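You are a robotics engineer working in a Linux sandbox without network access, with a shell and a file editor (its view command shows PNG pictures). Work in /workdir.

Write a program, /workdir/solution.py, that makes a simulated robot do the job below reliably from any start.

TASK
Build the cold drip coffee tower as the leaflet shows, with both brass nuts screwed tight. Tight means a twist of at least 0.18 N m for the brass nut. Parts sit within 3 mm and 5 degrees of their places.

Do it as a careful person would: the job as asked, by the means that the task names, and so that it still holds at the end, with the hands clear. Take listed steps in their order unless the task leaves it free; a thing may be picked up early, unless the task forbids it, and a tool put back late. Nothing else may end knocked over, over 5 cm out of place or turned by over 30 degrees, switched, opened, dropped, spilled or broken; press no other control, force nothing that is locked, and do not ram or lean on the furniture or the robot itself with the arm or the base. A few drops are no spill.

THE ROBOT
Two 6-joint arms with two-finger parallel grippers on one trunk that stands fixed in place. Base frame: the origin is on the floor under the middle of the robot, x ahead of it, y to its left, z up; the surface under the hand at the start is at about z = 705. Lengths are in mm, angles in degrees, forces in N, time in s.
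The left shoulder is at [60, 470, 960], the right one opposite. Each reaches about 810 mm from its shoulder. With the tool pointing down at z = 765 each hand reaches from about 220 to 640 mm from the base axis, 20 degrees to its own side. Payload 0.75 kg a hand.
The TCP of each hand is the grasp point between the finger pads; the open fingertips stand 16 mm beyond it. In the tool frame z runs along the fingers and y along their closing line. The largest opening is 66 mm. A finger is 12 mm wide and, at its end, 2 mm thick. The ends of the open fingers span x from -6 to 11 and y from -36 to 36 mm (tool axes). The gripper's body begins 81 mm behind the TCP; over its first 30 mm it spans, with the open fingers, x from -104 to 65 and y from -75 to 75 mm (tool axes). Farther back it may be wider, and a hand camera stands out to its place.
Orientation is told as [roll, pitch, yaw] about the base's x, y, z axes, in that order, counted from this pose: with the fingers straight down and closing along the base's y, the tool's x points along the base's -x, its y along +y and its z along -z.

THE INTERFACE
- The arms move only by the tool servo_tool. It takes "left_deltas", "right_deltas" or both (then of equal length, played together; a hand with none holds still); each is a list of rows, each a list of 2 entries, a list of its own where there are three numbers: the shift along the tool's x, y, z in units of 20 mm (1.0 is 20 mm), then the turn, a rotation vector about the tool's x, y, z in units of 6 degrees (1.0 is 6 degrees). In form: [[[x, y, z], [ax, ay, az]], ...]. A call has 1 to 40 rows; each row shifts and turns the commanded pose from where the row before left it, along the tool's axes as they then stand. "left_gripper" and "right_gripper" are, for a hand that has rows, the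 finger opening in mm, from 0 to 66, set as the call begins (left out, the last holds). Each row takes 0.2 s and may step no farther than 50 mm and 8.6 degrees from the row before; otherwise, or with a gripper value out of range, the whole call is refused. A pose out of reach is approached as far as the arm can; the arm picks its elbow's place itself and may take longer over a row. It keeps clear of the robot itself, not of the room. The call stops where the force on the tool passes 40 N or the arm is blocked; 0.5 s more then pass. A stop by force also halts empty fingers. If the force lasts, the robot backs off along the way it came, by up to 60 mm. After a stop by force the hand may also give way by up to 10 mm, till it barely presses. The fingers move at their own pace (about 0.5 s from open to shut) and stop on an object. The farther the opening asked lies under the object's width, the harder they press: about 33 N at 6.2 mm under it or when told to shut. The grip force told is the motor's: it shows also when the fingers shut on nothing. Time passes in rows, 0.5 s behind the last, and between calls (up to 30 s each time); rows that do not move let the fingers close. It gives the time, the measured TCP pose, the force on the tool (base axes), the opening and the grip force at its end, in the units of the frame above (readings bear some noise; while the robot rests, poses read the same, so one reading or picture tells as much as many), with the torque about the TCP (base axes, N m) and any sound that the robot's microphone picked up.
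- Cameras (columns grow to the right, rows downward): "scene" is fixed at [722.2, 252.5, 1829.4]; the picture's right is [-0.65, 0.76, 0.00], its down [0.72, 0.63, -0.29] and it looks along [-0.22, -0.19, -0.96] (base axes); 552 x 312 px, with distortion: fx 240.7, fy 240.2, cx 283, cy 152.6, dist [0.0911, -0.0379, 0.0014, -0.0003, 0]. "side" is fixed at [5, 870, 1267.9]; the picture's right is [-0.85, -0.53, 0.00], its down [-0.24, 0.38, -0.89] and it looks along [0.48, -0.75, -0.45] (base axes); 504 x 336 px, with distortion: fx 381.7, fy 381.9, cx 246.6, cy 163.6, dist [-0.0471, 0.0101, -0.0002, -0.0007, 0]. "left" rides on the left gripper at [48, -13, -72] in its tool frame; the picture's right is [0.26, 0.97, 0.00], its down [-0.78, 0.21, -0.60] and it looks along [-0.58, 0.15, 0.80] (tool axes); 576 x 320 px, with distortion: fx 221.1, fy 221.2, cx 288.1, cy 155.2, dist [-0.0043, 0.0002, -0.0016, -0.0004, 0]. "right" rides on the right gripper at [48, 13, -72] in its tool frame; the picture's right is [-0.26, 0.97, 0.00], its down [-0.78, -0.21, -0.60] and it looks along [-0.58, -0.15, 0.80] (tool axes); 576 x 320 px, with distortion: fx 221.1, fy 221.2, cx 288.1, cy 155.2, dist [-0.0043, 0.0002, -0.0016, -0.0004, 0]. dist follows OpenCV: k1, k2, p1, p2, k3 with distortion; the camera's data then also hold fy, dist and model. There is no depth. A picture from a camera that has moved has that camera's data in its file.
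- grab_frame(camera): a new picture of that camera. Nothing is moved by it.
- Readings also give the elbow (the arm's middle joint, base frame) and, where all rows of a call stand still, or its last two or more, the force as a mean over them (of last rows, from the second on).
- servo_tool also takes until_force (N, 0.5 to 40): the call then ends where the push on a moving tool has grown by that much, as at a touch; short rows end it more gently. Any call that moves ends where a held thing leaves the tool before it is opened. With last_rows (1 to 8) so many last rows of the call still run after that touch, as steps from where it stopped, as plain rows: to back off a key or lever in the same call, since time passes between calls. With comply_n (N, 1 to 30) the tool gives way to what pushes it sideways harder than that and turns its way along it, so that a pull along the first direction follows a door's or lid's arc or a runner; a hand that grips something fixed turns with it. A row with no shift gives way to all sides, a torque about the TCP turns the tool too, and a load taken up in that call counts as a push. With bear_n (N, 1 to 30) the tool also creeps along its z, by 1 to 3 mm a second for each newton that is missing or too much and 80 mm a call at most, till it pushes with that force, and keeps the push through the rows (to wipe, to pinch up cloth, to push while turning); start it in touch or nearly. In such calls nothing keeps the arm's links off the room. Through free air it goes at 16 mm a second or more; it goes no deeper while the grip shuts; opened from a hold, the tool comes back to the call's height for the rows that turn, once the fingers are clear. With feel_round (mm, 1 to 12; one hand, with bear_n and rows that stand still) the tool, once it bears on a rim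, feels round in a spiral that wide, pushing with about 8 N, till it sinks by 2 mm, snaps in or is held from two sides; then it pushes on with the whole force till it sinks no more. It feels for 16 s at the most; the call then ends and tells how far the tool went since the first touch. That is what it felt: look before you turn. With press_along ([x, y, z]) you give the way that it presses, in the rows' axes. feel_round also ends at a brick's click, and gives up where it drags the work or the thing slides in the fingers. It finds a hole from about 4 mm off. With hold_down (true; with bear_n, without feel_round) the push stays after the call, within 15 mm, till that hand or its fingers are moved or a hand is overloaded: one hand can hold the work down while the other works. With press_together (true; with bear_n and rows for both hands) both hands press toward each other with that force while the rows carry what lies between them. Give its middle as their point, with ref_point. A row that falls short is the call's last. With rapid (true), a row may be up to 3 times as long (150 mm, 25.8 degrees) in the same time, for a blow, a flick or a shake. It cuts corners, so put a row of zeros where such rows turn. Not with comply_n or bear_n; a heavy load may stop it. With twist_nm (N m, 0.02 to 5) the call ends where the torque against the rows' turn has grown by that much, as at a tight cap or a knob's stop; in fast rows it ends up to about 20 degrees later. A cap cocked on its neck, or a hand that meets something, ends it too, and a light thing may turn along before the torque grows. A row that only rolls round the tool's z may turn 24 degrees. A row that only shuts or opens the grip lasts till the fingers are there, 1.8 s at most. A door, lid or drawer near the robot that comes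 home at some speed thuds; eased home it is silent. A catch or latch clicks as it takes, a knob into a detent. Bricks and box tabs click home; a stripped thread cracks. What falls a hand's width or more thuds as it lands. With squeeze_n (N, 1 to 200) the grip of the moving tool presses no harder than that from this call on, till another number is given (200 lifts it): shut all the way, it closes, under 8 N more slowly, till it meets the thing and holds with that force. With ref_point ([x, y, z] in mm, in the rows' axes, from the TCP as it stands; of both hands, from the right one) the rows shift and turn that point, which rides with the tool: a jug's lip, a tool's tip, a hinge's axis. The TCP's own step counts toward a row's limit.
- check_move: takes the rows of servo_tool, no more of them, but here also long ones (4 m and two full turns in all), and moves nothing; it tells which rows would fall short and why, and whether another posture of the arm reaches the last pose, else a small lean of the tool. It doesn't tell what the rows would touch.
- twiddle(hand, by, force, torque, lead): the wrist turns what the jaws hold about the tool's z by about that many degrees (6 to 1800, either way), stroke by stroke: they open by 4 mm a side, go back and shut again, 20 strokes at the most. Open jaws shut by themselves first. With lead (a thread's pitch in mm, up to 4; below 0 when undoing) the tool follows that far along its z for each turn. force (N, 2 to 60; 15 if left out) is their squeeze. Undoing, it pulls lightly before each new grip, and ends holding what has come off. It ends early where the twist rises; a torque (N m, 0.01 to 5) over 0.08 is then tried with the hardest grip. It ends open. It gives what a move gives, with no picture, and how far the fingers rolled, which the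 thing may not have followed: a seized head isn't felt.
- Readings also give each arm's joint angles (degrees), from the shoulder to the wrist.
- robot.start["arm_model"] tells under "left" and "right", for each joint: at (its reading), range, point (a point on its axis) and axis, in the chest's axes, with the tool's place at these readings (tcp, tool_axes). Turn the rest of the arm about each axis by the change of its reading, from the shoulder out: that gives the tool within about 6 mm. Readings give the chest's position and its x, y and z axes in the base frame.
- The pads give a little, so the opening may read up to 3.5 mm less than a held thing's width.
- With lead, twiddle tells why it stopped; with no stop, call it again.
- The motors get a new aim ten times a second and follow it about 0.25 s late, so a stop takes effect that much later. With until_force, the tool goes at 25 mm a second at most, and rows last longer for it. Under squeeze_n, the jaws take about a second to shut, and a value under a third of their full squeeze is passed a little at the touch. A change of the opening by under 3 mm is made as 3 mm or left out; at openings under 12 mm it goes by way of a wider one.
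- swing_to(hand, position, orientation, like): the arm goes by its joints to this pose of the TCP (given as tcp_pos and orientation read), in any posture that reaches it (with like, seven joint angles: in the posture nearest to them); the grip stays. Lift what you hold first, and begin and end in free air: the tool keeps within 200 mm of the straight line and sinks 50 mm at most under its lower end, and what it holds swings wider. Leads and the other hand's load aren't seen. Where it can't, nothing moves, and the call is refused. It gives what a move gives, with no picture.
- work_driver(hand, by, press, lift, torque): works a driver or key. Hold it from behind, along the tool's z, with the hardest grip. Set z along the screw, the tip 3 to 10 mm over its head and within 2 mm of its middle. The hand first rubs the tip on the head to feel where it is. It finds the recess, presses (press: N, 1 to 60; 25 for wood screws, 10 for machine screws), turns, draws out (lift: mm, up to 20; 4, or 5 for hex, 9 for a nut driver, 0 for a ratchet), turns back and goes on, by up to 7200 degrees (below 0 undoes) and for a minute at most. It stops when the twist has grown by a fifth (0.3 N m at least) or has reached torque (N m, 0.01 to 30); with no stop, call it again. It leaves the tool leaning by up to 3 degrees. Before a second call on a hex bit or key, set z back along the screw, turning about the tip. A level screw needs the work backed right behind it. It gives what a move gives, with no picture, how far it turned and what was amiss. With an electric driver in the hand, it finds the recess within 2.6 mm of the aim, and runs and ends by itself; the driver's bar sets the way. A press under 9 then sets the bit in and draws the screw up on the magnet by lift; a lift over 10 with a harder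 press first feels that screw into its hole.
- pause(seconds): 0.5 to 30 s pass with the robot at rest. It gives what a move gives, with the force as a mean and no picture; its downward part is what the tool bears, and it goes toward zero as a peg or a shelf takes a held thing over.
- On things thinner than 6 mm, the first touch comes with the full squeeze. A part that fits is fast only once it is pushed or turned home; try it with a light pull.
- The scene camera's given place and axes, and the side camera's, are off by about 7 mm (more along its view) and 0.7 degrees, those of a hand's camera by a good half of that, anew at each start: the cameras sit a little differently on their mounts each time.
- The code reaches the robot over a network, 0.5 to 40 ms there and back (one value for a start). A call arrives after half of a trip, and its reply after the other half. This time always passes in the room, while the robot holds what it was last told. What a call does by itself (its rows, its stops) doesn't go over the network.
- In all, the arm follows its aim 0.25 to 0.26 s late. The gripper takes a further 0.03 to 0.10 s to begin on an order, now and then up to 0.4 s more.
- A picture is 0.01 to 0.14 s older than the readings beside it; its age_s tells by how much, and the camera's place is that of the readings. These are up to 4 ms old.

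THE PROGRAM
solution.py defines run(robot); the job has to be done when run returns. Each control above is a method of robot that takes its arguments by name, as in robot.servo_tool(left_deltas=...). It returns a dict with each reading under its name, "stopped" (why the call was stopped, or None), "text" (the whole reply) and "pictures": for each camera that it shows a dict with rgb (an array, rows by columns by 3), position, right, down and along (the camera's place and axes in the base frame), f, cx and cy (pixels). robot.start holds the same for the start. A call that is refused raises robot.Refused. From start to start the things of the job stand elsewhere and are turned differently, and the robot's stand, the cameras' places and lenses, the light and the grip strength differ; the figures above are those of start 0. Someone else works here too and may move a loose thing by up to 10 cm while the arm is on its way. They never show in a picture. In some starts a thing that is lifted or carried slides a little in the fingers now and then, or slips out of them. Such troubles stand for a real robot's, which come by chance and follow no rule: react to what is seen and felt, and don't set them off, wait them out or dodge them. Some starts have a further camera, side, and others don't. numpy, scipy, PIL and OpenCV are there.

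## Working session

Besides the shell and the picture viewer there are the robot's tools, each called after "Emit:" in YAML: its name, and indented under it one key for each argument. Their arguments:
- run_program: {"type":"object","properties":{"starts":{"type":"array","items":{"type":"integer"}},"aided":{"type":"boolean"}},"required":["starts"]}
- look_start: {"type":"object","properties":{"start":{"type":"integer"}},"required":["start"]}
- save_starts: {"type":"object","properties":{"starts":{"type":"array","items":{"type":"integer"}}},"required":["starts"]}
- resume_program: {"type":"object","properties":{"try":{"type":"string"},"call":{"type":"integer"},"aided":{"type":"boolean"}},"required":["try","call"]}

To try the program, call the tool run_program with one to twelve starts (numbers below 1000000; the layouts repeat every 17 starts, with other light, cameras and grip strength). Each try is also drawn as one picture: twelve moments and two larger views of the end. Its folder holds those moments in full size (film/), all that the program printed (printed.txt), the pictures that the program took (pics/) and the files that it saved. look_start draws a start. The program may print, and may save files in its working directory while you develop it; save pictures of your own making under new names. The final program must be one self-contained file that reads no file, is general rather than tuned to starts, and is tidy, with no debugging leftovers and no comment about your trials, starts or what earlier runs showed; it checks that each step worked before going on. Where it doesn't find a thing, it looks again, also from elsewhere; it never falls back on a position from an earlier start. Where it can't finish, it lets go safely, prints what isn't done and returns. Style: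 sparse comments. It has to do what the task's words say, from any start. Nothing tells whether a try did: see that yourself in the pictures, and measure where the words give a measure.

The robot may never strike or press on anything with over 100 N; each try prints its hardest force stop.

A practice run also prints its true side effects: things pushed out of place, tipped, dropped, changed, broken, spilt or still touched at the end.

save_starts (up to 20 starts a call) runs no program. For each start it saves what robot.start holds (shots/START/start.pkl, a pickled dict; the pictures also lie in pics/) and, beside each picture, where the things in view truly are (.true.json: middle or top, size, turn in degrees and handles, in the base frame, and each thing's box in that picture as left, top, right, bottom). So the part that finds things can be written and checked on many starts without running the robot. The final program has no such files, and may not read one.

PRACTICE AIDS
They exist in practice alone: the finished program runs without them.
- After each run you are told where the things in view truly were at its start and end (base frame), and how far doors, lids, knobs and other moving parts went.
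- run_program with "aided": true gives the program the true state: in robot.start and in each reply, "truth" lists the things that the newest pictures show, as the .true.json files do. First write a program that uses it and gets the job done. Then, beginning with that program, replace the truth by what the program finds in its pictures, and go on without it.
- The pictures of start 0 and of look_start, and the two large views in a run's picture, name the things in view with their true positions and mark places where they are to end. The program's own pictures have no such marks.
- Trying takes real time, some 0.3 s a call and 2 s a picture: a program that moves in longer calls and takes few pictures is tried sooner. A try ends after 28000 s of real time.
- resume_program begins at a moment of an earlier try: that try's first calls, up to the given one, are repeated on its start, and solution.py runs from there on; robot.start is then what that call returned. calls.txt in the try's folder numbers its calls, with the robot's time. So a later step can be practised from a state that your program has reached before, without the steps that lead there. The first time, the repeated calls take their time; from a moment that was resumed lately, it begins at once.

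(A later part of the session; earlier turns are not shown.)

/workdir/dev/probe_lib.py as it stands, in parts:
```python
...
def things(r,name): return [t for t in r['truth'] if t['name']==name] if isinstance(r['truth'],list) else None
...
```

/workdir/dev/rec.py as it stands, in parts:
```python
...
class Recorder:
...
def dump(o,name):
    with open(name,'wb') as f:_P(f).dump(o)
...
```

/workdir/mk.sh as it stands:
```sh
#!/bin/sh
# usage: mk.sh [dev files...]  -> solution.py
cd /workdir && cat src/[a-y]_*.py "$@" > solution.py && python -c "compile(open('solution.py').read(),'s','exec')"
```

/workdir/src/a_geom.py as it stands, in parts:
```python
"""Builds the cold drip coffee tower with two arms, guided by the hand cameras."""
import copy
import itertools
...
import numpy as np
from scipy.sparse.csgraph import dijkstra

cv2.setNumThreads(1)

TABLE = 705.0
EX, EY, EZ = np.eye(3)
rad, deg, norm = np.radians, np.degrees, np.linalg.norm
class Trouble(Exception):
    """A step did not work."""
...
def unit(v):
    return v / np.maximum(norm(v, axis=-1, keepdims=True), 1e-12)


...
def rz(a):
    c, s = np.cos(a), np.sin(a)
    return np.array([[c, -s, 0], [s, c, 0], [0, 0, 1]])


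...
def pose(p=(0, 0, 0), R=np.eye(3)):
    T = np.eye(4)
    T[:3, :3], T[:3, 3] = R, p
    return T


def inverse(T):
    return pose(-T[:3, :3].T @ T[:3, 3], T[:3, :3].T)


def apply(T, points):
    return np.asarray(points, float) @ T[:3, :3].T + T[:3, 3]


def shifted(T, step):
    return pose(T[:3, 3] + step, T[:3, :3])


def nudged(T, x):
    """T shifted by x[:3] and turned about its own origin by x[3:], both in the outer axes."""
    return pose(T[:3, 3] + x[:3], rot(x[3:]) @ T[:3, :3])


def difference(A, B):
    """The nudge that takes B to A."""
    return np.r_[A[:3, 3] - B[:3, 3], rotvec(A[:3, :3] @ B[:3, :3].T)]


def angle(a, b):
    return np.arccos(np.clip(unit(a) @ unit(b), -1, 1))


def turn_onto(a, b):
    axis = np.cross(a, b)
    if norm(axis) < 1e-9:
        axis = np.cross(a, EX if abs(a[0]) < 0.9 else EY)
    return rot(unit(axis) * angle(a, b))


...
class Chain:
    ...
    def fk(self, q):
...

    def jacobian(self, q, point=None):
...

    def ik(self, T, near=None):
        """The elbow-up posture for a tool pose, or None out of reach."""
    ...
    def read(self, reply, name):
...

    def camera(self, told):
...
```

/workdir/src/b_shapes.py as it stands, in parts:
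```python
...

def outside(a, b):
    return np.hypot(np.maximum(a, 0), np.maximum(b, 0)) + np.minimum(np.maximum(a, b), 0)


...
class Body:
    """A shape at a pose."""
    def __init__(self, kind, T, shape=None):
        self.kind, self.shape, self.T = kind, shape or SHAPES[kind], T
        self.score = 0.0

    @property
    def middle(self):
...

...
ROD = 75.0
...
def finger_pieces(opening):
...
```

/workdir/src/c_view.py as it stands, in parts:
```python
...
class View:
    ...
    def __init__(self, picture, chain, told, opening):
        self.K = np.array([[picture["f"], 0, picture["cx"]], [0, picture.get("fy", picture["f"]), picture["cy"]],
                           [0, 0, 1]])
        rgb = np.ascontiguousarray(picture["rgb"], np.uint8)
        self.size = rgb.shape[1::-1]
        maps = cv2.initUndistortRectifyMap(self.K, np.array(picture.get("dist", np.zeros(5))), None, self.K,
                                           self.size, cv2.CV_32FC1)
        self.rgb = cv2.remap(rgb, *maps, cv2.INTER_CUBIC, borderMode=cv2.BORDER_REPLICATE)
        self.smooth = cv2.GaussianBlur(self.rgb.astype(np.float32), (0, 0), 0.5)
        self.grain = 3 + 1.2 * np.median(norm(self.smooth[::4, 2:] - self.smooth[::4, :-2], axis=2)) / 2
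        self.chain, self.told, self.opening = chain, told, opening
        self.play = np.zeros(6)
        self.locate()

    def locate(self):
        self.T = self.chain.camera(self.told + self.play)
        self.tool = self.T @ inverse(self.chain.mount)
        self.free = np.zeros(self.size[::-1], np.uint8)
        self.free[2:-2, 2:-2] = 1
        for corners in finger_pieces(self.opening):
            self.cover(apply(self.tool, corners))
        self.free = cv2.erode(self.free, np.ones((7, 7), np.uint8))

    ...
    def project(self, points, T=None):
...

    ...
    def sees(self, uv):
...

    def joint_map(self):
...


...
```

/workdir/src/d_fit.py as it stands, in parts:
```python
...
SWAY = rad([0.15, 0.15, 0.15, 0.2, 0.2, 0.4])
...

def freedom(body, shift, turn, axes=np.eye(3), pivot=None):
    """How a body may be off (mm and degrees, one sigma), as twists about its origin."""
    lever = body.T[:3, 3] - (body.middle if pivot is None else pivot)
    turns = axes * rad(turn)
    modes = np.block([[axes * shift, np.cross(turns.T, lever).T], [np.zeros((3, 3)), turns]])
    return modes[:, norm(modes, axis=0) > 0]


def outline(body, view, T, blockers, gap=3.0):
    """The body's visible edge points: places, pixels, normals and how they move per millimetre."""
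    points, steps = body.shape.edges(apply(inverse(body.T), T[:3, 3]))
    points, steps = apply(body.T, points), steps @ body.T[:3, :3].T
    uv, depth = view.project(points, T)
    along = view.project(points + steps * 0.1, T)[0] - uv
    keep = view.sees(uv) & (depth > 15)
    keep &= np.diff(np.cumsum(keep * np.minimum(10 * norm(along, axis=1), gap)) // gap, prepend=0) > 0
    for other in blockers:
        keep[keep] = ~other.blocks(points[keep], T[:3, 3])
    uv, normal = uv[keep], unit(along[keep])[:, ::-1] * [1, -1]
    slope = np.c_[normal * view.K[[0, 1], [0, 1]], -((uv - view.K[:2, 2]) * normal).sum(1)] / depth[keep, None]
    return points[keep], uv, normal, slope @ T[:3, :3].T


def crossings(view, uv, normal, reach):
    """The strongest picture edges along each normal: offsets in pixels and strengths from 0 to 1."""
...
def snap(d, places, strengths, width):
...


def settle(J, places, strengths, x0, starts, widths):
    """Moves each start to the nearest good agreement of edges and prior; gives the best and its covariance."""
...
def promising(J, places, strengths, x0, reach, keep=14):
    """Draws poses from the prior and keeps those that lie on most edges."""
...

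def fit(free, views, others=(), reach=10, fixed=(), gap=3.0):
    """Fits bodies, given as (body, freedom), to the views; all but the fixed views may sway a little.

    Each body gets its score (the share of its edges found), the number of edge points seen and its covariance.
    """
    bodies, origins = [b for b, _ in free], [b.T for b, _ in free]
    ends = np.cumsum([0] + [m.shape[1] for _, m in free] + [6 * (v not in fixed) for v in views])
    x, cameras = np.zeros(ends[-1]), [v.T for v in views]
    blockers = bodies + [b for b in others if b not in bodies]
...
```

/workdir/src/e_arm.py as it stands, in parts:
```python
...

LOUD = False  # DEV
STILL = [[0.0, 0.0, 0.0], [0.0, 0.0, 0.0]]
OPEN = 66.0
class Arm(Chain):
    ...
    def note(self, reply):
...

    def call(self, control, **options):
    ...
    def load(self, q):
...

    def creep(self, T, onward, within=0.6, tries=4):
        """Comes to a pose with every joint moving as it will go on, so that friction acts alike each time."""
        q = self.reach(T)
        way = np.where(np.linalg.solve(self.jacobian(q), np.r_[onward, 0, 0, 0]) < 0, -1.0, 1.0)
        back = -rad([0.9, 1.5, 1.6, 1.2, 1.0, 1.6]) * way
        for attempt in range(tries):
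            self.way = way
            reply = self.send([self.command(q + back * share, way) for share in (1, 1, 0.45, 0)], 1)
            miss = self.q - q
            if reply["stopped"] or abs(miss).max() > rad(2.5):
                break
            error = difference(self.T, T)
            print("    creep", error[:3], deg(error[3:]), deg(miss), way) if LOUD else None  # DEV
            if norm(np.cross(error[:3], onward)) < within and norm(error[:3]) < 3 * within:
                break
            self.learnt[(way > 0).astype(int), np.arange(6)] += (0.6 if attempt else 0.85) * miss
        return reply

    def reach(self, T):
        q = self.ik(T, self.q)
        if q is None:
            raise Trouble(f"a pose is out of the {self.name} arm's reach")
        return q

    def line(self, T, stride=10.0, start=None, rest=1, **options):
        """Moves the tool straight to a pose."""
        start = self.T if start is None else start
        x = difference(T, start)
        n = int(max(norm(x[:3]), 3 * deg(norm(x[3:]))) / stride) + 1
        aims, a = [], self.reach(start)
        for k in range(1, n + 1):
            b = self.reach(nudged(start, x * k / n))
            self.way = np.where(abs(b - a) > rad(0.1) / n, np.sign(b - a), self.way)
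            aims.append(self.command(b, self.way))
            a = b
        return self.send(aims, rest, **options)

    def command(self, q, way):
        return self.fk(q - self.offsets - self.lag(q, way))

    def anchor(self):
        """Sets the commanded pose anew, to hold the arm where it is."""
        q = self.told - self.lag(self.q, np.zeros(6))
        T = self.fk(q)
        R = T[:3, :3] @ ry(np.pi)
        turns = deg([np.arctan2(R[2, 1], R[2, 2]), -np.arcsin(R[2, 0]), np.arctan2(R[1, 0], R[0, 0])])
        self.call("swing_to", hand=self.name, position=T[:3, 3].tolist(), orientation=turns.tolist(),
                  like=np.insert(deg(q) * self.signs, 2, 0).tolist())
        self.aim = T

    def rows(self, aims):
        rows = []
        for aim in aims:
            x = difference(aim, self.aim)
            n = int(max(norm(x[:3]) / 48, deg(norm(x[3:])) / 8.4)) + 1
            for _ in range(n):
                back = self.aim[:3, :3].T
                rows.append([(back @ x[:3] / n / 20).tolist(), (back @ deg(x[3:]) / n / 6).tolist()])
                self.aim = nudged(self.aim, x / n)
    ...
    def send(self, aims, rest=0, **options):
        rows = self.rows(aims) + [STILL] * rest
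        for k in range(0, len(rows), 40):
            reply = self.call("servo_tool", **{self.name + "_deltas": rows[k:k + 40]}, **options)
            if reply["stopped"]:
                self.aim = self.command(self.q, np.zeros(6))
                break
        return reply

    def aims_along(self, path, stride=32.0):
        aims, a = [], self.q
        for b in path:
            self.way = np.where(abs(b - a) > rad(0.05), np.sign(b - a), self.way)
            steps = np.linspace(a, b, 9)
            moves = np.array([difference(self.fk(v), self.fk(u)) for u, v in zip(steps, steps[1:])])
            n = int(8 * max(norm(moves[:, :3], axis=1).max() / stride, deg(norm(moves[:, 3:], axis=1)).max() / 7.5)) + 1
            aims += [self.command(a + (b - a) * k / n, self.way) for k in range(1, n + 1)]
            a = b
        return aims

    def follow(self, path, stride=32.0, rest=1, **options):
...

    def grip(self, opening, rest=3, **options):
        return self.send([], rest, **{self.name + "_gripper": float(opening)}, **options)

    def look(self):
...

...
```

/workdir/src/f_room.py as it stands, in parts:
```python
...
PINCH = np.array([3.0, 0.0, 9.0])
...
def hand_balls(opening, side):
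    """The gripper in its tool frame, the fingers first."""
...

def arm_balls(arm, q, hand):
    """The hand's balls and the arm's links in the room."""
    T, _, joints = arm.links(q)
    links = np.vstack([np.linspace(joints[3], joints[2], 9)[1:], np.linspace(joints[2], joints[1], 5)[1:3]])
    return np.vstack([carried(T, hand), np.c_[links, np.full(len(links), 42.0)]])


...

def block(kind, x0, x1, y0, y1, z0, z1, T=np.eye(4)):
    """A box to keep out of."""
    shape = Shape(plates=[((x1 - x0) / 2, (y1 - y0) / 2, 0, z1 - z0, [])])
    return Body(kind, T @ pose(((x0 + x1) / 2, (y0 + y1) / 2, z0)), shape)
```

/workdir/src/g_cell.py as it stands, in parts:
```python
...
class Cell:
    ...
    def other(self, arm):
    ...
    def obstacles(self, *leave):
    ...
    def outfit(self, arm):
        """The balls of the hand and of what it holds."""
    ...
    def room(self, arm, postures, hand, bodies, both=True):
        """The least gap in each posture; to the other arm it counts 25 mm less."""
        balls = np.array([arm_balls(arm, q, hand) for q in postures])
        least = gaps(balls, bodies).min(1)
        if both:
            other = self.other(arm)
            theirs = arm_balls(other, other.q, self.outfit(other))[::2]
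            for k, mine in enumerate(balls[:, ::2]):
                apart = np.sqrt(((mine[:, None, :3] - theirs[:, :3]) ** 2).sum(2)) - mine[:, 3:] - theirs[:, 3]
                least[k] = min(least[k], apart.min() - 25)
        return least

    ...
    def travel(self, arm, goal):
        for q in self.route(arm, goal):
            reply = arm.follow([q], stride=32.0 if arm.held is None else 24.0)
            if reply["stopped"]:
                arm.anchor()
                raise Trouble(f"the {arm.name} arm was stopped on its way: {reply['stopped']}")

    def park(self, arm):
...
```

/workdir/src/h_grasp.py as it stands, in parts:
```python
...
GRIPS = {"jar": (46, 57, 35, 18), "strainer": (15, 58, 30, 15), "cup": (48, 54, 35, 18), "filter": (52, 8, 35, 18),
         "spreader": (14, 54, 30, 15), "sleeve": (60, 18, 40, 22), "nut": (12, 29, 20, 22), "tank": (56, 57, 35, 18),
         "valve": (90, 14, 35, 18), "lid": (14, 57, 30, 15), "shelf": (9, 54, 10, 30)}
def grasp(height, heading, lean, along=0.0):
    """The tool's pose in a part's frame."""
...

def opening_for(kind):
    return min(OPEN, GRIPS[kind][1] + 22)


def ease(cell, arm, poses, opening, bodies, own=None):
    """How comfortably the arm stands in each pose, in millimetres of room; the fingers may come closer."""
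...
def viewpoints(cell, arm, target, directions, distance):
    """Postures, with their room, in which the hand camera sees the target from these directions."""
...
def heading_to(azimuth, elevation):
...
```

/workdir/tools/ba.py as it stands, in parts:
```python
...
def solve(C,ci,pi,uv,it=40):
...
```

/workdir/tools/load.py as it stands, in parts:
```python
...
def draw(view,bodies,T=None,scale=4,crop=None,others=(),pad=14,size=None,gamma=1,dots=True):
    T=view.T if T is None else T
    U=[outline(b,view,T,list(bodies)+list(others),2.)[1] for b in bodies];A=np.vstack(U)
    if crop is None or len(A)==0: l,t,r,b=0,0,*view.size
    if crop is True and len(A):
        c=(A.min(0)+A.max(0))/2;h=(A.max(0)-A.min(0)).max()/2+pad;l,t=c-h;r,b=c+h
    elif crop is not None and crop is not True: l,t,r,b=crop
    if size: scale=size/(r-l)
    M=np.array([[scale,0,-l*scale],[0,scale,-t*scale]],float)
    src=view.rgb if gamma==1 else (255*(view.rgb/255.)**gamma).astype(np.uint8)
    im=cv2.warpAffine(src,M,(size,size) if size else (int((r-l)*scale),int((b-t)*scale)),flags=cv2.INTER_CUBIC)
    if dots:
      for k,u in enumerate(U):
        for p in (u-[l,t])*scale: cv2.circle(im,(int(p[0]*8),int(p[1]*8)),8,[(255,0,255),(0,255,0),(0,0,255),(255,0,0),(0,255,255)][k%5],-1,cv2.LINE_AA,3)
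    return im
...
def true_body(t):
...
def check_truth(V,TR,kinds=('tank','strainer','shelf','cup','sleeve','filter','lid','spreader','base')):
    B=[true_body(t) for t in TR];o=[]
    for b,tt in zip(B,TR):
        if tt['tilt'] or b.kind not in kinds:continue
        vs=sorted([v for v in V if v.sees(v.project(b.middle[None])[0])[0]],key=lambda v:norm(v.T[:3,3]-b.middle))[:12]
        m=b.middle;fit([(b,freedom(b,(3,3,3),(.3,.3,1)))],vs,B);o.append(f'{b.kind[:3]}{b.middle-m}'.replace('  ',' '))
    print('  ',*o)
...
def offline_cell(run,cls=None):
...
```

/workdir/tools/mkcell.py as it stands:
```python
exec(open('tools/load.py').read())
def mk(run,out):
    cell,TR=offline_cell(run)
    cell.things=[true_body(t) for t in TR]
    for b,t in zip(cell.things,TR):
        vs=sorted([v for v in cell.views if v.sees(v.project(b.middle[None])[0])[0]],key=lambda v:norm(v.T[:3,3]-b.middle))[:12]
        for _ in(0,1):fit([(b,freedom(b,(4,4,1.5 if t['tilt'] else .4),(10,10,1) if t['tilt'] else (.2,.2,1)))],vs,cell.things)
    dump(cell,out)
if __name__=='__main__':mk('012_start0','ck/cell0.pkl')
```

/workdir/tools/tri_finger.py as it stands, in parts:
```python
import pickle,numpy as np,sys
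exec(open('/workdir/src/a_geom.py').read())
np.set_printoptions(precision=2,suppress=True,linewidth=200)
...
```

```bash
cd /workdir; cp -r src src_old3; python - <<'E'
import re
s=open('src/d_fit.py').read()
a=s.index('def freedom');b=s.index('def outline')
s=s[:a]+'''def freedom(bodies, shift, turn, axes=np.eye(3), pivot=None):
    """How bodies may be off together (mm and degrees, one sigma), as twists about each one's origin."""
    pivot = bodies[0].middle if pivot is None else pivot
    turns, used = axes * rad(turn), np.r_[shift, turn] > 0
    return {b: np.block([[axes * shift, np.cross(turns.T, b.T[:3, 3] - pivot).T], [np.zeros((3, 3)), turns]])[:, used]
            for b in bodies}


'''+s[b:]
a=s.index('def fit(')
s=s[:a]+'''def fit(freedoms, views, others=(), reach=10, fixed=(), gap=3.0):
    """Fits bodies to the views within their freedoms; all but the fixed views may sway a little.

    Each body gets its score (the share of its edges found), the number of edge points seen and its covariance.
    Gives the score of all together.
    """
    ends = np.cumsum([0] + [next(iter(f.values())).shape[1] for f in freedoms] + [6 * (v not in fixed) for v in views])
    n, x, modes = ends[len(freedoms)], np.zeros(ends[-1]), {}
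    for k, group in enumerate(freedoms):
        for body, twists in group.items():
            modes.setdefault(body, np.zeros((6, len(x))))[:, ends[k]:ends[k + 1]] = twists
            body.score, body.seen, body.spread = 0.0, 0, np.eye(6) * 1e4
    sways = [np.zeros((6, len(x))) for _ in views]
    for k, (view, sway) in enumerate(zip(views, sways), len(freedoms)):
        if view not in fixed:
            sway[:, ends[k]:ends[k + 1]] = view.joint_map() * SWAY
    origins, blockers = {b: b.T for b in modes}, list(modes) + [b for b in others if b not in modes]
    for stage, span in enumerate((reach, 4, 3)):
        found, cameras = [], [nudged(view.T, sway @ x) for view, sway in zip(views, sways)]
        for (i, body), (view, sway, T) in itertools.product(enumerate(modes), zip(views, sways, cameras)):
            points, uv, normal, slope = outline(body, view, T, blockers + view.hidden, gap * (1.5 if span > 4 else 1))
            if len(uv) > 3:
                J = np.c_[slope, np.cross(points - body.T[:3, 3], slope)] @ modes[body] \\
                    - np.c_[slope, np.cross(points - T[:3, 3], slope)] @ sway
                found.append((J, *crossings(view, uv, normal, span), np.full(len(uv), i)))
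        if not found:
            return 0.0
        J, places, strengths, owner = map(np.concatenate, zip(*found))
        if span > 4:
            few = slice(None, None, len(J) // 500 + 1)
            part = J[few, :n], places[few], strengths[few], x[:n]
            x[:n] += settle(*part, promising(*part, span), (2.5, 2, 1.5, 1.2))[0]
        else:
            step, cover = settle(J, places, strengths, x, np.zeros((1, len(x))),
                                 (1.6, 1.3, 1, 0.8) if stage < 2 else (0.9, 0.7, 0.6))
            x += step
            pull = snap(J @ step, places, strengths, 0.9)[0]
            for i, (body, twists) in enumerate(modes.items()):
                body.seen = int((owner == i).sum())
                body.score = pull[owner == i].sum() / (body.seen + 5)
                body.spread = twists @ cover @ twists.T
        for body, twists in modes.items():
            body.T = nudged(origins[body], twists @ x)
    for view, sway in zip(views, sways):
        view.fitted = nudged(view.T, sway @ x)
    return pull.sum() / (len(pull) + 5)
'''
open('src/d_fit.py','w').write(s)
s=open('src/c_view.py').read()
s=s.replace("        self.play = np.zeros(6)\n        self.locate()","        self.play, self.hidden = np.zeros(6), []\n        self.locate()")
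s=s.replace("        self.T = self.chain.camera(self.told + self.play)\n","        self.T = self.fitted = self.chain.camera(self.told + self.play)\n")
open('src/c_view.py','w').write(s)
s=open('src/a_geom.py').read()
s=s.replace("from scipy.sparse.csgraph import dijkstra\n","from scipy.sparse.csgraph import dijkstra\nfrom scipy.spatial import ConvexHull\n")
open('src/a_geom.py','w').write(s)
s=open('src/b_shapes.py').read()
s=s.replace('''def outside(a, b):''','''class Hull:
    """A convex shape that only hides things."""

    def __init__(self, corners, skin=1.5):
        self.planes = ConvexHull(corners).equations - [0, 0, 0, skin]
        self.middle = np.mean(corners, axis=0)
        self.radius = norm(corners - self.middle, axis=1).max() + 2 * skin

    def blocks(self, points, eye):
        rate = (eye - points) @ self.planes[:, :3].T + 1e-9
        t = -(points @ self.planes[:, :3].T + self.planes[:, 3]) / rate
        return np.where(rate < 0, t, 0).max(1).clip(0) < np.where(rate > 0, t, 1).min(1).clip(max=1)


def outside(a, b):''')
s=s.replace("        self.score = 0.0\n\n","        self.score, self.seen = 0.0, 0\n\n")
open('src/b_shapes.py','w').write(s)
s=open('tools/load.py').read()
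s=s.replace("fit([(b,freedom(b,(3,3,3),(.3,.3,1)))],vs,B)","fit([freedom([b],(3,3,3),(.3,.3,1))],vs,B)").replace("list(bodies)+list(others),2.)","list(bodies)+list(others)+list(getattr(view,'hidden',[])),2.)")
open('tools/load.py','w').write(s)
s=open('tools/mkcell.py').read()
s=s.replace("fit([(b,freedom(b,(4,4,1.5 if t['tilt'] else .4),(10,10,1) if t['tilt'] else (.2,.2,1)))],vs,cell.things)","fit([freedom([b],(4,4,1.5 if t['tilt'] else .4),(10,10,1) if t['tilt'] else (.2,.2,1))],vs,cell.things)")
open('tools/mkcell.py','w').write(s)
E
python - <<'E'
import glob,json
for f in sorted(glob.glob('/workdir/shots/0/pics/*.true.json')):
    d=json.load(open(f));print(f,[k for k in d],[ (t['name'],t['centre'],t['size'],t['yaw']) for t in d['things'] if 'leaf' in t['name'] or 'board' in t['name']])
E
cat runs/012_start0/calls.txt | tail -3; ls runs/012_start0
```

```text
/workdir/shots/0/pics/000_left.true.json ['time_s', 'things'] [('glassware board', [497.0, 305.0, 709.0], [245.0, 340.0, 9.0], -90.0)]
/workdir/shots/0/pics/000_right.true.json ['time_s', 'things'] [('glassware board', [497.0, 305.0, 709.0], [245.0, 340.0, 9.0], -90.0)]
/workdir/shots/0/pics/000_scene.true.json ['time_s', 'things'] [('glassware board', [497.0, 305.0, 709.0], [245.0, 340.0, 9.0], -90.0)]
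/workdir/shots/0/pics/000_side.true.json ['time_s', 'things'] [('glassware board', [497.0, 305.0, 709.0], [245.0, 340.0, 9.0], -90.0)]
69 107.3 s servo_tool
70 107.3 s grab_frame
71 109.0 s servo_tool
M.pkl
calls.txt
film
film.png
fr.pkl
log.pkl
pics
printed.txt
solution.py
```

```bash
cd /workdir; python - <<'E'
s=open('src/e_arm.py').read()
a=s.index('    def creep(');b=s.index('    def command(')
s=s[:a]+'''    def reach(self, T):
        q = self.ik(T, self.q)
        if q is None:
            raise Trouble(f"a pose is out of the {self.name} arm's reach")
        return q

    def learn(self, T, gain=0.6):
        """Takes what the arm misses a pose by into the lag; gives that miss."""
        miss = self.q - self.reach(T)
        if abs(miss).max() < rad(2.5):
            self.learnt[(self.way > 0).astype(int), np.arange(6)] += gain * miss
            self.learnt = self.learnt.clip(-rad(1.2), rad(1.2))
        return difference(self.T, T)[:3]

    def aims_through(self, poses):
        postures, aims = [self.reach(T) for T in poses], []
        for a, b in zip(postures, postures[1:]):
            self.way = np.where(abs(b - a) > rad(0.1) / len(poses), np.sign(b - a), self.way)
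            aims.append(self.command(b, self.way))
        return aims

    def line(self, T, stride=10.0, start=None, rest=1, **options):
        """Moves the tool straight to a pose."""
        start = self.T if start is None else start
        x = difference(T, start)
        n = int(max(norm(x[:3]), 3 * deg(norm(x[3:]))) / stride) + 1
        return self.send(self.aims_through([nudged(start, x * k / n) for k in range(n + 1)]), rest, **options)

    def glide(self, T, last=14.0):
        """Moves straight to a pose and corrects the lag shortly before it."""
        x = difference(T, self.T)
        near = nudged(T, -x * min(0.6, last / norm(x[:3])))
        self.line(near, 12)
        self.learn(near, 0.8)
        return self.line(T, 6, near)

    def sink(self, T, within=0.6, tries=4):
        """Comes down on a pose, every joint moving as it will go on, till the readings agree."""
        way = np.where(np.linalg.solve(self.jacobian(self.reach(T)), np.r_[-EZ, 0, 0, 0]) < 0, -1.0, 1.0)
        back = -rad([0.9, 1.5, 1.6, 1.2, 1.0, 1.6]) * way
        for attempt in range(tries):
            self.way = way
            self.send([self.command(self.reach(shifted(T, up * EZ)) + back * (k < 2), way)
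                       for k, up in enumerate((14, 14, 14, 8.5, 4, 0))], 1)
            error = self.learn(T, 0.45 if attempt else 0.8)
            say("      sink", error)  # DEV
            if norm(error[:2]) < within * (1 + 0.2 * attempt) and abs(error[2]) < 2.5:
                break

    def stir(self, T, radii):
        """Circles round a pose, once for each radius, and ends on it."""
        ring = [shifted(T, r * rz(a)[:, 0]) for r in radii for a in np.arange(8) * np.pi / 4]
        return self.send(self.aims_through([T] + ring + [T]), 1)

    def relax(self):
        self.send([self.command(self.q, np.zeros(6))], 1)

'''+s[b:]
s=s.replace('LOUD = False  # DEV\n','say = lambda *a: None  # DEV\n')
s=s.replace('''            if reply["stopped"]:
                self.aim = self.command(self.q, np.zeros(6))
                break
        return reply
''','''            if reply["stopped"]:
                self.anchor()
                raise Trouble(f"the {self.name} arm was stopped: {reply['stopped']}")
        return reply
''')
open('src/e_arm.py','w').write(s)
s=open('src/g_cell.py').read()
s=s.replace('''            reply = arm.follow([q], stride=32.0 if arm.held is None else 24.0)
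            if reply["stopped"]:
                arm.anchor()
                raise Trouble(f"the {arm.name} arm was stopped on its way: {reply['stopped']}")
''','''            arm.follow([q], stride=32.0 if arm.held is None else 24.0)
''')
open('src/g_cell.py','w').write(s)
s=open('src/f_room.py').read()
s=s.replace('''def arm_balls(''','''def hand_solids(arm):
    """The gripper as bodies that hide things."""
    boxes = [((-20, 20), (-78, 78), (-100, -72)), ((-104, 32), (-38, 38), (-200, -95)),
             ((17, 68), (-14 - 14 * arm.side, 14 - 14 * arm.side), (-95, -68))]
    pieces = finger_pieces(arm.opening) + [np.array(list(itertools.product(*box)), float) for box in boxes]
    return [Body("hand", arm.T, Hull(corners)) for corners in pieces]


def arm_balls(''')
open('src/f_room.py','w').write(s)
s=open('src/h_grasp.py').read()
s=s.replace('''def opening_for(''','''def styles(kind):
    """The grasps of a kind at heading zero, each with its cost, and the headings."""
    height, _, best, _ = GRIPS[kind]
    if kind == "shelf":
        return [(grasp(height, 0, rad(lean), along), 0.06 * abs(lean - best) + 0.05 * abs(along))
                for lean in range(0, 51, 5) for along in range(-80, 81, 10)], rad([0, 180])
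    return [(grasp(height, 0, rad(lean)), 0.1 * abs(lean - best) + 3 * (lean < 0))
            for lean in (-35, -20, 0, 10, 20, 28, 35, 42, 50, 60, 75, 90)], rad(np.arange(0, 360, 15))


def opening_for(''')
open('src/h_grasp.py','w').write(s)
E
cat > src/k_hands.py <<'E'


# ---------------------------------------------------------------- picking and setting down

HOVER = pose((12, 0, -65))


def spin(a):
    return pose(R=rz(a))


def levelled(T):
    """The pose stood upright about its origin."""
    return pose(T[:3, 3], turn_onto(T[:3, 2], EZ) @ T[:3, :3])


class Hands(Cell):
    """Picks things up and lets them go."""

    def comfort(self, arm, part, poses, grasps, turns, hover=False):
        """For each grasp, the best turn about the part's axis and the ease with the part at all these poses."""
        tools = [spin(a) @ G for G in grasps for a in turns]
        stations = [(T, np.eye(4)) for T in poses] + [(poses[0], HOVER)] * hover
        bodies, least = self.obstacles(part), np.full(len(tools), 14.0)
        for T, back in stations:
            live = np.flatnonzero(least > -8)
            least[live] = np.minimum(least[live], ease(self, arm, [T @ tools[k] @ back for k in live],
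                                                       opening_for(part.kind), bodies, Body(part.kind, T)))
        outward = unit((poses[0][:3, 3] - arm.shoulder) * [1, 1, 0])
        least = (least + [0.8 * (poses[0] @ G)[:3, 0] @ -outward for G in tools]).reshape(len(grasps), -1)
        return turns[least.argmax(1)], least.max(1)

    def plan(self, part, goals, arms=None):
        """The best way to take a part to the goal poses: merit, arm, grasp and the part's turn at the goal."""
        options, turns = styles(part.kind)
        grasps, costs = [G for G, _ in options], np.array([cost for _, cost in options])
        plans = []
        for arm in arms or self.arms:
            here, first = self.comfort(arm, part, [part.T, shifted(part.T, 45 * EZ)], grasps, turns, hover=True)
            live = np.flatnonzero(first > -8)
            if len(live):
                there, second = self.comfort(arm, part, goals, [grasps[k] for k in live], turns)
                worst = np.minimum(first[live], second)
                k = np.argmax(worst + 3 * np.minimum(worst - 4, 0) + 0.15 * (first[live] + second) - costs[live])
                plans.append((worst[k], arm, spin(here[live[k]]) @ grasps[live[k]], there[k] - here[live[k]]))
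        return max(plans, key=lambda p: p[0], default=(-99, None, None, None))

    def refit(self, part, view):
        """Places a resting part anew by one picture; tells whether it is still about there."""
        before = part.T
        loose = part.tilt > rad(2)
        axes = part.T[:3, :3]
        fit([freedom([part], (3, 3, 1.2), (0, 0, 0)),
             freedom([part], (0, 0, 0), (3 if loose else 0.5,) * 2 + (1.5 * (part.kind == "shelf"),), axes)],
            [view], self.things, 14, [view])
        say("    refit", part.kind, part.middle - apply(before, part.shape.middle), round(part.score, 2), part.seen)  # DEV
        if part.score < 0.35:
            part.T = before
        return part.score >= 0.35

    def pick(self, arm, part, G, lift=45.0):
        _, width, _, squeeze = GRIPS[part.kind]
        arm.grip(opening_for(part.kind), 1)
        self.travel(arm, arm.reach(part.T @ G @ HOVER))
        arm.send([], 1)
        arm.learn(part.T @ G @ HOVER)
        if not self.refit(part, arm.look()):
            raise Trouble(f"the {part.kind} is not where it was")
        T = part.T @ G
        arm.glide(T)
        for _ in range(2):
            if norm(arm.learn(T)) < 2:
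                break
            arm.line(T @ pose((0, 0, -14)))
            arm.line(T, 6, T @ pose((0, 0, -14)))
        say("    at grasp", difference(arm.T, T)[:3])  # DEV
        arm.grip(0, 8, squeeze_n=squeeze)
        say("    opening", arm.opening)  # DEV
        if abs(arm.opening + 1.2 - width) > 3:
            raise Trouble(f"the fingers missed the {part.kind}")
        arm.held, arm.hold = part, inverse(arm.T) @ part.T
        arm.line(shifted(arm.T, lift * EZ), 8)

    def release(self, arm):
        part = arm.held
        part.T = arm.T @ arm.hold
        arm.grip(opening_for(part.kind), 3)
        arm.held = None

    def post(self, arm, target, postures, distance=160.0):
        """Sends the other arm to watch a point from the side; gives it, or None if there is no room."""
        watcher, own = self.other(arm), unit((arm.camera(arm.told)[:3, 3] - target) * [1, 1, 0])
        directions = [heading_to(a, e) for a in rad(np.arange(0, 360, 20)) for e in rad([14, 28, 45])]
        ring = target + np.array([12 * rz(a)[:, 0] + z * EZ for a in np.arange(6) for z in (8, 25)])
        screens = [b for b in self.obstacles() + hand_solids(arm) if b.kind != "base"]
        merits = {}
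        for d in directions:
            hidden = np.any([b.blocks(ring, target + d * distance) for b in screens], axis=0).mean()
            merits[tuple(d)] = 12 * abs(np.cross(own, d)[2]) - 25 * hidden - 10 * abs(d[2] - 0.35)
        directions = sorted(directions, key=lambda d: -merits[tuple(d)])
        theirs = np.vstack([arm_balls(arm, q, self.outfit(arm))[::2] for q in postures])
        for distance in (distance, distance + 50):
            posts = []
            for q, d, gap in viewpoints(self, watcher, target, directions, distance):
                if gap > 5:
                    gap = min(gap, apart(arm_balls(watcher, q, self.outfit(watcher))[::2], theirs) - 25)
                    posts += [(merits[tuple(d)] + 0.4 * min(gap, 25) - abs(q[3]) - abs(q[5]), q)] * int(gap > 5)
            for _, q in sorted(posts, key=lambda p: -p[0])[:3]:
                try:
                    route = self.route(watcher, q)
                except Trouble:
                    continue
                watcher.follow(route, rest=2)
                return watcher
        return None
E
python - <<'E'
s=open('/workdir/src/g_cell.py').read()
s=s.replace('''                apart = np.sqrt(((mine[:, None, :3] - theirs[:, :3]) ** 2).sum(2)) - mine[:, 3:] - theirs[:, 3]
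                least[k] = min(least[k], apart.min() - 25)
''','''                least[k] = min(least[k], apart(mine, theirs) - 25)
''')
s=s.replace('''        for q in self.route(arm, goal):
            arm.follow([q], stride=32.0 if arm.held is None else 24.0)
''','''        arm.follow(self.route(arm, goal))
''')
open('/workdir/src/g_cell.py','w').write(s)
s=open('/workdir/src/f_room.py').read()
s=s.replace('''def block(''','''def apart(a, b):
    """The least gap between two sets of balls."""
    return (cdist(a[:, :3], b[:, :3]) - a[:, 3:] - b[:, 3]).min()


def block(''')
open('/workdir/src/f_room.py','w').write(s)
s=open('/workdir/src/a_geom.py').read()
s=s.replace("from scipy.spatial import ConvexHull\n","from scipy.spatial import ConvexHull\nfrom scipy.spatial.distance import cdist\n")
open('/workdir/src/a_geom.py','w').write(s)
s=open('/workdir/src/e_arm.py').read()
a=s.index('    def aims_along(');b=s.index('    def grip(')
s=s[:a]+'''    def follow(self, path, rest=1):
        """Goes through these postures, resting a moment at each."""
        aims, a, stride = [], self.q, 32.0 if self.held is None else 24.0
        for b in path:
            self.way = np.where(abs(b - a) > rad(0.05), np.sign(b - a), self.way)
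            steps = np.linspace(a, b, 9)
            moves = np.array([difference(self.fk(v), self.fk(u)) for u, v in zip(steps, steps[1:])])
            n = int(8 * max(norm(moves[:, :3], axis=1).max() / stride, deg(norm(moves[:, 3:], axis=1)).max() / 7.5)) + 1
            aims += [self.command(a + (b - a) * min(k / n, 1), self.way) for k in range(1, n + 2)]
            a = b
        return self.send(aims, rest - 1)

'''+s[b:]
open('/workdir/src/e_arm.py','w').write(s)
E
cat > src/m_tower.py <<'E'


# ---------------------------------------------------------------- building the tower

Slot = collections.namedtuple("Slot", "kind x gates depth")

# A part's foot passes its gates (receiver, height on it) and sits the depth below the last.
STACK = [Slot("jar", 0, [("base", 23)], 3.5),
         Slot("strainer", 0, [("jar", 62)], 7),
         Slot("shelf", 0, [("base", 223)], 120),
         Slot("cup", 0, [("shelf", 10)], 16),
         Slot("filter", 0, [("cup", 64)], 45),
         Slot("spreader", 0, [("filter", 66), ("cup", 64)], 5.5),
         Slot("sleeve", -ROD, [("base", 223)], 110),
         Slot("sleeve", ROD, [("base", 223)], 110),
         Slot("shelf", 0, [("base", 223)], 26),
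         Slot("nut", -ROD, [("base", 223)], 16),
         Slot("nut", ROD, [("base", 223)], 16),
         Slot("tank", 0, [("shelf", 10)], 14),
         Slot("valve", 0, [("tank", 17)], 22),
         Slot("lid", 0, [("valve", 100), ("tank", 74)], 5.3)]


class Builder(Hands):
    """Stacks the parts on the base."""

    def __init__(self, robot):
        super().__init__(robot)
        self.tower, self.watcher = [], None

    def receiver(self, gate):
        return [b for b in self.tower if b.kind == gate[0]][-1]

    def mouth(self, slot, k, like=None):
        """The part's pose when its foot is level with a gate, turned as nearly like the given pose as fits."""
        R, gate = self.tower[0].T[:3, :3], slot.gates[k]
        if like is not None and slot.kind == "shelf":
            R = R @ rz(np.pi * (like[:3, 0] @ R[:, 0] < 0))
        elif like is not None:
            R = turn_onto(like[:3, 2], R[:, 2]) @ like[:3, :3]
        return pose(apply(self.receiver(gate).T, (slot.x, 0, gate[1])), R)

    def seat(self, slot, like=None):
        return self.mouth(slot, -1, like) @ pose((0, 0, -slot.depth))

    def above(self, slot, like=None):
        receiver, height = self.receiver(slot.gates[0]), slot.gates[0][1]
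        rim = 0 if receiver.kind == "base" else receiver.shape.height - height
        return shifted(self.mouth(slot, 0, like), (rim + 22) * EZ)

    def stations(self, slot):
        low, high = self.seat(slot), self.above(slot)
        return [shifted(low, (high - low)[:3, 3] * k) for k in np.linspace(0, 1, 2 + int((high - low)[2, 3] / 50))]

    def level(self):
        """Stands the tower's picture upright on the table again."""
        base = self.tower[0]
        fix = pose(base.middle, turn_onto(base.T[:3, 2], EZ)) @ pose(-base.middle)
        fix[2, 3] += TABLE - (fix @ base.T)[2, 3]
        for body in self.tower:
            body.T = fix @ body.T

    def measure(self, arm, part, loose):
        """Fits tower and part to new pictures, in the arm's own frame; tells whether both were found."""
        own = arm.look()
        views, tower, others = [own], self.tower, self.things
        if arm.held is part:
            part.T = arm.T @ arm.hold
        self.level()
        if self.watcher is not None:
            side = self.watcher.look()
            side.hidden = hand_solids(arm)
            fit([freedom(tower, (3, 3, 1.5), (0.3, 0.3, 1))], [side], others, 10, [side])
            seen_from = inverse(tower[0].T) @ side.T
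            views.append(side)
        fit([freedom(tower, (2, 2, 1.5), (0.4, 0.4, 0.6))], [own], others, 14, [own])
        if self.watcher is not None:
            side.T = tower[0].T @ seen_from
        fit([loose(part)], views, others, 14, views)
        play = [freedom([b], (0.7, 0.7, 0.2), (0.4, 0.4, 0.4 * (b.kind == "shelf"))) for b in tower[1:]]
        fit([freedom(tower, (1.5, 1.5, 1), (0.3, 0.3, 0.4)), loose(part)] + play, views, others, 4, [own])
        found = sum(b.score * b.seen for b in tower) / (sum(b.seen for b in tower) + 1)
        if arm.held is part:
            arm.hold = inverse(arm.T) @ part.T
        say("    measured", round(found, 2), round(part.score, 2), part.seen, np.sqrt(np.diag(part.spread))[:3])  # DEV
        keep(views, tower + [part], others)  # DEV
        return found > 0.3 and part.score > 0.3

    def gauge(self, arm):
        """Measures how the held part lies to the tower."""
        T = arm.T
        if not self.measure(arm, arm.held, lambda part: freedom([part], (2.5, 1.2, 2.5), (1.5, 4, 1.2), T[:3, :3],
                                                                apply(T, PINCH))):
            raise Trouble(f"the {arm.held.kind} or the tower is not to be seen")

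    def thread(self, arm, slot, k):
        """Lowers the held part through a gate."""
        part = arm.held
        depth = min(6.0, slot.depth + 2 if k == len(slot.gates) - 1 else 6.0)

        def goal(height):
            return shifted(self.mouth(slot, k, arm.T @ arm.hold), height * EZ) @ inverse(arm.hold)

        for attempt in range(8):
            for _ in range(3 if k == 0 else 1):
                if k == 0:
                    arm.sink(goal(3.5))
                else:
                    arm.line(goal(3), 6)
                self.gauge(arm)
                miss = difference(part.T, self.mouth(slot, k, part.T))
                say("    over gate", miss[:3], deg(miss[3:]))  # DEV
                if norm(miss[:2]) + ROD * abs(miss[5]) < 0.9 and norm(miss[3:5]) < rad(1.5):
                    break
            start = arm.T
            T = shifted(start, -(miss[2] + depth) * EZ)
            arm.line(T, 4, start)
            for radii in ((), (2, 3), (3, 4.5)):
                if radii:
                    arm.stir(shifted(T, -miss[:3] * [1, 1, 0]), radii)
                self.gauge(arm)
                now = difference(part.T, self.mouth(slot, k, part.T))
                say("    in gate", radii, now[:3], deg(now[3:]), "arm", difference(arm.T, T)[:3])  # DEV
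                if now[2] + max(part.shape.radius * (part.kind == "shelf"), 8) * norm(now[3:5]) < -2.2:
                    return
            arm.line(shifted(arm.T, 7 * EZ), 5)
        raise Trouble(f"the {part.kind} does not go in")

    def lower(self, arm, slot):
        """Brings the held part down to its seat."""
        part, press = arm.held, 1.0
        for attempt in range(4):
            T = shifted(self.seat(slot, arm.T @ arm.hold), -press * EZ) @ inverse(arm.hold)
            arm.line(T, 6)
            if attempt > 1:
                arm.stir(T, (2, 3))
            self.gauge(arm)
            miss = difference(part.T, self.seat(slot, part.T))
            say("    at seat", miss[:3], deg(miss[3:]), "arm", difference(arm.T, T)[:3])  # DEV
            if miss[2] < 1.5:
                return
            press += min(miss[2], 2.5)
        raise Trouble(f"the {part.kind} does not come down to its seat")

    def bring(self, arm, slot, turn):
        """Carries the held part over its slot and has the other hand watch."""
        self.travel(arm, arm.reach(self.above(slot) @ spin(turn) @ inverse(arm.hold)))
        arm.held.T = arm.T @ arm.hold
        postures = [arm.q, arm.reach(self.seat(slot, arm.held.T) @ inverse(arm.hold))]
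        target = (self.above(slot)[:3, 3] * 2 + self.seat(slot)[:3, 3]) / 3
        self.watcher = self.post(arm, target, postures, 200.0 if slot.kind == "shelf" else 160.0)
        self.gauge(arm)
        miss = difference(arm.held.T, self.above(slot, arm.held.T))
        say("    above", miss[:3], deg(miss[3:]))  # DEV

    def dismiss(self):
        if self.watcher is not None:
            self.park(self.watcher)
        self.watcher = None

    def fetch(self, slot, arms=None):
        """Picks up a part for the slot; gives the arm and the part's turn at the tower."""
        loose = [b for b in self.things if b.kind == slot.kind and b not in self.tower]
        part, (merit, arm, G, turn) = max(((b, self.plan(b, self.stations(slot), arms)) for b in loose),
                                          key=lambda p: p[1][0])
        say(f"  {slot.kind} plan", merit, arm and arm.name, arm and (G[:3, 3], deg(angle(G[:3, 2], -EZ))))  # DEV
        if merit < 0:
            raise Trouble(f"no grasp takes the {slot.kind} to the tower")
        self.park(self.other(arm))
        self.pick(arm, part, G)
        return arm, turn

    def install(self, slot):
        arm, turn = self.fetch(slot)
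        part = arm.held
        self.bring(arm, slot, turn)
        for k in range(len(slot.gates)):
            self.thread(arm, slot, k)
        self.lower(arm, slot)
        self.release(arm)
        arm.line(shifted(arm.T, 25 * EZ), 8, rest=2)
        part.T = self.seat(slot, part.T)
        found = self.measure(arm, part, lambda part: freedom([part], (1.5, 1.5, 1.5), (1.5, 1.5, 0.5)))
        miss = difference(part.T, self.seat(slot, part.T))
        say("    placed", found, miss[:3], deg(miss[3:]))  # DEV
        self.tower.append(part)
        self.level()
        self.dismiss()

    # ------------------------------------------------------------ drawing the base near

    def rod_grasp(self, arm, poses):
        """The best hold on the arm's own rod with the base at all these poses, and its ease."""
        base = self.tower[0]
        x = ROD * arm.side * np.sign(base.T[1, 0])
        grasps = [pose((x, 0, 0), base.T[:3, :3].T) @ grasp(height, rad(heading) * -arm.side, rad(lean))
                  for height in (48, 65, 85) for heading in range(-30, 91, 15) for lean in (50, 58, 66)]
        least = np.full(len(grasps), 14.0)
        for T, back in [(T, np.eye(4)) for T in poses] + [(poses[0], pose((0, 0, -50))), (poses[-1], pose((0, 0, -35)))]:
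            tools = [T @ G @ back for G in grasps]
            least = np.minimum(least, ease(self, arm, tools, 40, self.obstacles(base), Body("base", T)))
            hand = hand_balls(40, arm.side)
            across = [(apply(inverse(T) @ tool, hand[:, :3])[:, 0] * np.sign(x) - hand[:, 3]).min() for tool in tools]
            least = np.minimum(least, np.array(across) - 5)
        least -= 0.03 * np.array([G[2, 3] for G in grasps]) - 1.5
        return grasps[least.argmax()], least.max()

    def site(self):
        """Where on the table both hands reach the tower best."""
        base = self.tower[0]
        boards = [b for b in self.things if b.kind == "board"]
        nearest = np.mean([b.middle[0] for b in boards]) - 135 if boards else base.middle[0] - 150
        balls, bodies = base.shape.balls(), self.obstacles(base)
        balls = balls[balls[:, 2] < 23] + [0, 0, 0.1, 0]
        goals = [pose((x, y, TABLE), base.T[:3, :3]) for x in max(nearest, 345) + np.arange(0, 100, 10)
                 for y in base.T[1, 3] + np.arange(-80, 81, 10)]
        for T in sorted(goals, key=lambda T: T[0, 3] + 0.9 * abs(T[1, 3] + 15) + 0.1 * abs((T - base.T)[1, 3])):
            steps = [shifted(base.T, (T - base.T)[:3, 3] * k) for k in np.linspace(0, 1, 8)]
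            room = [min(b.shape.distance(apply(inverse(b.T) @ S, balls[:, :3])).min() for b in bodies) - 6 for S in steps]
            if min(room) > min(room[0] - 1, 10):
                return T
        return base.T

    def sight_base(self, arms):
        base, views = self.tower[0], [arm.look() for arm in arms]
        for view, arm in zip(views, arms):
            view.hidden = hand_solids(self.other(arm))
        before = base.T
        score = fit([freedom(self.tower, (5, 5, 1), (0.2, 0.2, 2))], views, self.things, 16)
        say("    base", score, difference(base.T, before)[:3], deg(difference(base.T, before)[3:]))  # DEV
        keep(views, self.tower, self.things)  # DEV
        self.level()
        return score > 0.35

    def draw_near(self):
        """Slides the base by its rods to where both hands reach it."""
        base, goal = self.tower[0], self.site()
        say("  site", goal[:3, 3], "from", base.T[:3, 3])  # DEV
        if norm((goal - base.T)[:3, 3]) < 15:
            return
        path = [shifted(base.T, (goal - base.T)[:3, 3] * k) for k in np.linspace(0, 1, 4)]
        holds = [self.rod_grasp(arm, path) for arm in self.arms]
        say("  rods", [(round(m, 1), G[:3, 3], G[:3, 2]) for G, m in holds])  # DEV
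        if min(merit for _, merit in holds) < 0:
            raise Trouble("the base's rods are out of reach")
        for arm, (G, _) in zip(self.arms, holds):
            arm.grip(40, 1)
            self.travel(arm, arm.reach(base.T @ G @ pose((0, 0, -50))))
        if not self.sight_base(self.arms):
            raise Trouble("the base is not where it was")
        for arm, (G, _) in zip(self.arms, holds):
            arm.glide(base.T @ G)
            arm.grip(0, 7, squeeze_n=15)
            say("    opening", arm.opening)  # DEV
        if all(abs(arm.opening - 13) < 3 for arm in self.arms):
            way = (goal - base.T)[:3, 3]
            shares = np.linspace(0, 1, int(norm(way) / 7) + 2)
            starts = [arm.T for arm in self.arms]
            rows = {arm.name + "_deltas": arm.rows(arm.aims_through([shifted(T, way * k) for k in shares]))
                    for arm, T in zip(self.arms, starts)}
            longest = max(map(len, rows.values())) + 1
            reply = self.arms[0].call("servo_tool", **{k: r + [STILL] * (longest - len(r)) for k, r in rows.items()})
            if reply["stopped"]:
                for arm in self.arms:
                    arm.anchor()
            base.T = shifted(base.T, np.mean([(arm.T - T)[:3, 3] for arm, T in zip(self.arms, starts)], 0) * [1, 1, 0])
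            say("    dragged", reply["stopped"], base.T[:3, 3])  # DEV
        for arm in self.arms:
            arm.relax()
        for arm in self.arms:
            arm.grip(40)
            arm.line(arm.T @ pose((0, 0, -35)), rest=2)
        found = self.sight_base(self.arms)
        for arm in self.arms:
            self.park(arm)
        if not found or norm((goal - base.T)[:3, 3]) > 15:
            raise Trouble("the base did not come along")
E
sed -i 's/^import copy$/import collections\nimport copy/' src/a_geom.py
cat >> dev/rec.py <<'E'
KEPT=[];ROBOT=[None]
def say(*a):
    print(*[round(float(x),2) if isinstance(x,(float,np.floating)) else x for x in a],flush=True)
def keep(views,bodies,others):
    KEPT.append((ROBOT[0].n if ROBOT[0] else 0,views,[Body(b.kind,b.T) for b in bodies],[Body(b.kind,b.T,b.shape) for b in others if b not in bodies]))
    dump(KEPT[-1],f'kept{len(KEPT):03d}.pkl')
def checkpoint(cell,name):
    cell.n=ROBOT[0].n;dump(cell,f'ck_{name}.pkl');print(f'== checkpoint {name} call {cell.n} t {ROBOT[0].t:.0f} cpu {_time.process_time():.0f}',flush=True)
def resume(robot,file):
    robot=ROBOT[0]=Recorder(robot);cell=load(glob.glob('/workdir/'+file)[0],robot);robot.n=getattr(cell,'n',0)
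    for a in cell.arms: a.note(robot.start)
    for a in cell.arms: a.anchor()
    return cell
def seed(cell,TR):
    cell.things=[true_body(t) for t in TR]
    for b,t in zip(cell.things,TR):
        vs=sorted([v for v in cell.views if v.sees(v.project(b.middle[None])[0])[0]],key=lambda v:norm(v.T[:3,3]-b.middle))[:12]
        for _ in(0,1):fit([freedom([b],(4,4,1.5 if t['tilt'] else .3),(10,10,1) if t['tilt'] else (.1,.1,1))],vs,cell.things)
    cell.tower=[b for b in cell.things if b.kind=='base'];cell.level()
def quiet(): print('\n'+' '*2000)
E
cat > tools/mkcell.py <<'E'
exec(open('tools/load.py').read())
def mk(run,out):
    cell,TR=offline_cell(run,Builder);seed(cell,TR);cell.n=71
    dump(cell,out);return cell
if __name__=='__main__':
  for s in sys.argv[1:]: mk(f'012_start{s}',f'ck/cell{s}.pkl')
E
python tools/mkcell.py 0 && cat > /tmp/t.py <<'E'
exec(open('tools/load.py').read())
c=load('ck/cell0.pkl');t=time.time()
g=c.site();print(g[:3,3],time.time()-t)
b=c.tower[0];path=[shifted(b.T,(g-b.T)[:3,3]*k) for k in np.linspace(0,1,4)]
print([(m,G[:3,3],G[:3,2]) for G,m in[c.rod_grasp(a,path) for a in c.arms]],time.time()-t)
b.T=g
for slot in STACK:
    t=time.time()
    loose=[b for b in c.things if b.kind==slot.kind and b not in c.tower]
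    part,(m,arm,G,turn)=max(((b,c.plan(b,c.stations(slot))) for b in loose),key=lambda p:p[1][0])
    print(slot.kind,round(m,1),arm.name,G[:3,3],deg(angle(G[:3,2],-EZ)).round(),(part.T@G)[:3,2],(c.seat(slot)@spin(turn)@G)[:3,2],round(time.time()-t,1))
    part.T=c.seat(slot);c.tower.append(part)
E
python /tmp/t.py
```

```text
[353.23 -15.35 705.  ] 0.013330936431884766
[(np.float64(13.817503345503926), array([-79.97,  -0.09,  56.08]), array([ 0.77,  0.01, -0.64])), (np.float64(13.817503345503926), array([79.97,  0.09, 56.08]), array([-0.77, -0.01, -0.64]))] 0.17998743057250977
jar 14.3 left [-0.7  -2.61 55.09] 35.0 [ 0.57 -0.09 -0.82] [ 0.57 -0.01 -0.82] 0.1
strainer 12.0 left [ 0.7   2.61 24.09] 35.0 [ 0.17 -0.73 -0.66] [ 0.57 -0.01 -0.82] 0.2
shelf 8.6 right [-31.39   0.    18.38] 10.0 [-0.    0.17 -0.98] [ 0.    0.17 -0.98] 0.8
cup 14.3 left [ 2.34 -1.35 57.09] 35.0 [ 0.38 -0.43 -0.82] [ 0.57 -0.01 -0.82] 0.2
filter 12.0 left [ 2.61 -0.7  61.09] 35.0 [ 0.57 -0.01 -0.82] [ 0.57 -0.01 -0.82] 0.2
spreader 13.1 left [ 0.79  1.37 23.35] 28.0 [ 0.32 -0.34 -0.88] [ 0.47 -0.01 -0.88] 0.2
sleeve 14.4 right [-1.9  -3.28 68.7 ] 42.0 [ 0.59 -0.31 -0.74] [ 0.18  0.64 -0.74] 0.4
sleeve 14.4 right [ 3.66 -0.98 68.7 ] 42.0 [ 0.15  0.65 -0.74] [ 0.18  0.64 -0.74] 0.3
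shelf 9.4 right [-3.  0. 18.] 0.0 [-0.  0. -1.] [-0.  0. -1.] 0.3
nut 11.6 right [ 0.    0.26 21.48] 20.0 [ 0.19  0.29 -0.94] [ 0.18  0.29 -0.94] 0.3
nut 10.4 right [ 0.22  0.13 21.48] 20.0 [ 0.05  0.34 -0.94] [ 0.18  0.29 -0.94] 0.1
tank 14.7 left [ 2.7  -0.   65.09] 35.0 [ 0.46 -0.34 -0.82] [ 0.28 -0.5  -0.82] 0.1
valve 13.3 right [ 2.34 -1.35 99.09] 35.0 [ 0.27  0.51 -0.82] [ 0.3   0.49 -0.82] 0.3
lid 12.8 right [-0.41  1.52 23.35] 28.0 [ 0.16  0.44 -0.88] [ 0.24  0.4  -0.88] 0.2
```

```bash
cd /workdir; cat > dev/q7.py <<'E'
def run(robot):
    cell=resume(robot,'ck/cell0.pkl')
    try:
        cell.draw_near();checkpoint(cell,'base')
        for k,slot in enumerate(STACK[:3]):
            cell.install(slot);checkpoint(cell,str(k))
    except Exception: traceback.print_exc()
    quiet()
E
./mk.sh dev/rec.py dev/q7.py
```

```text
(no output)
```

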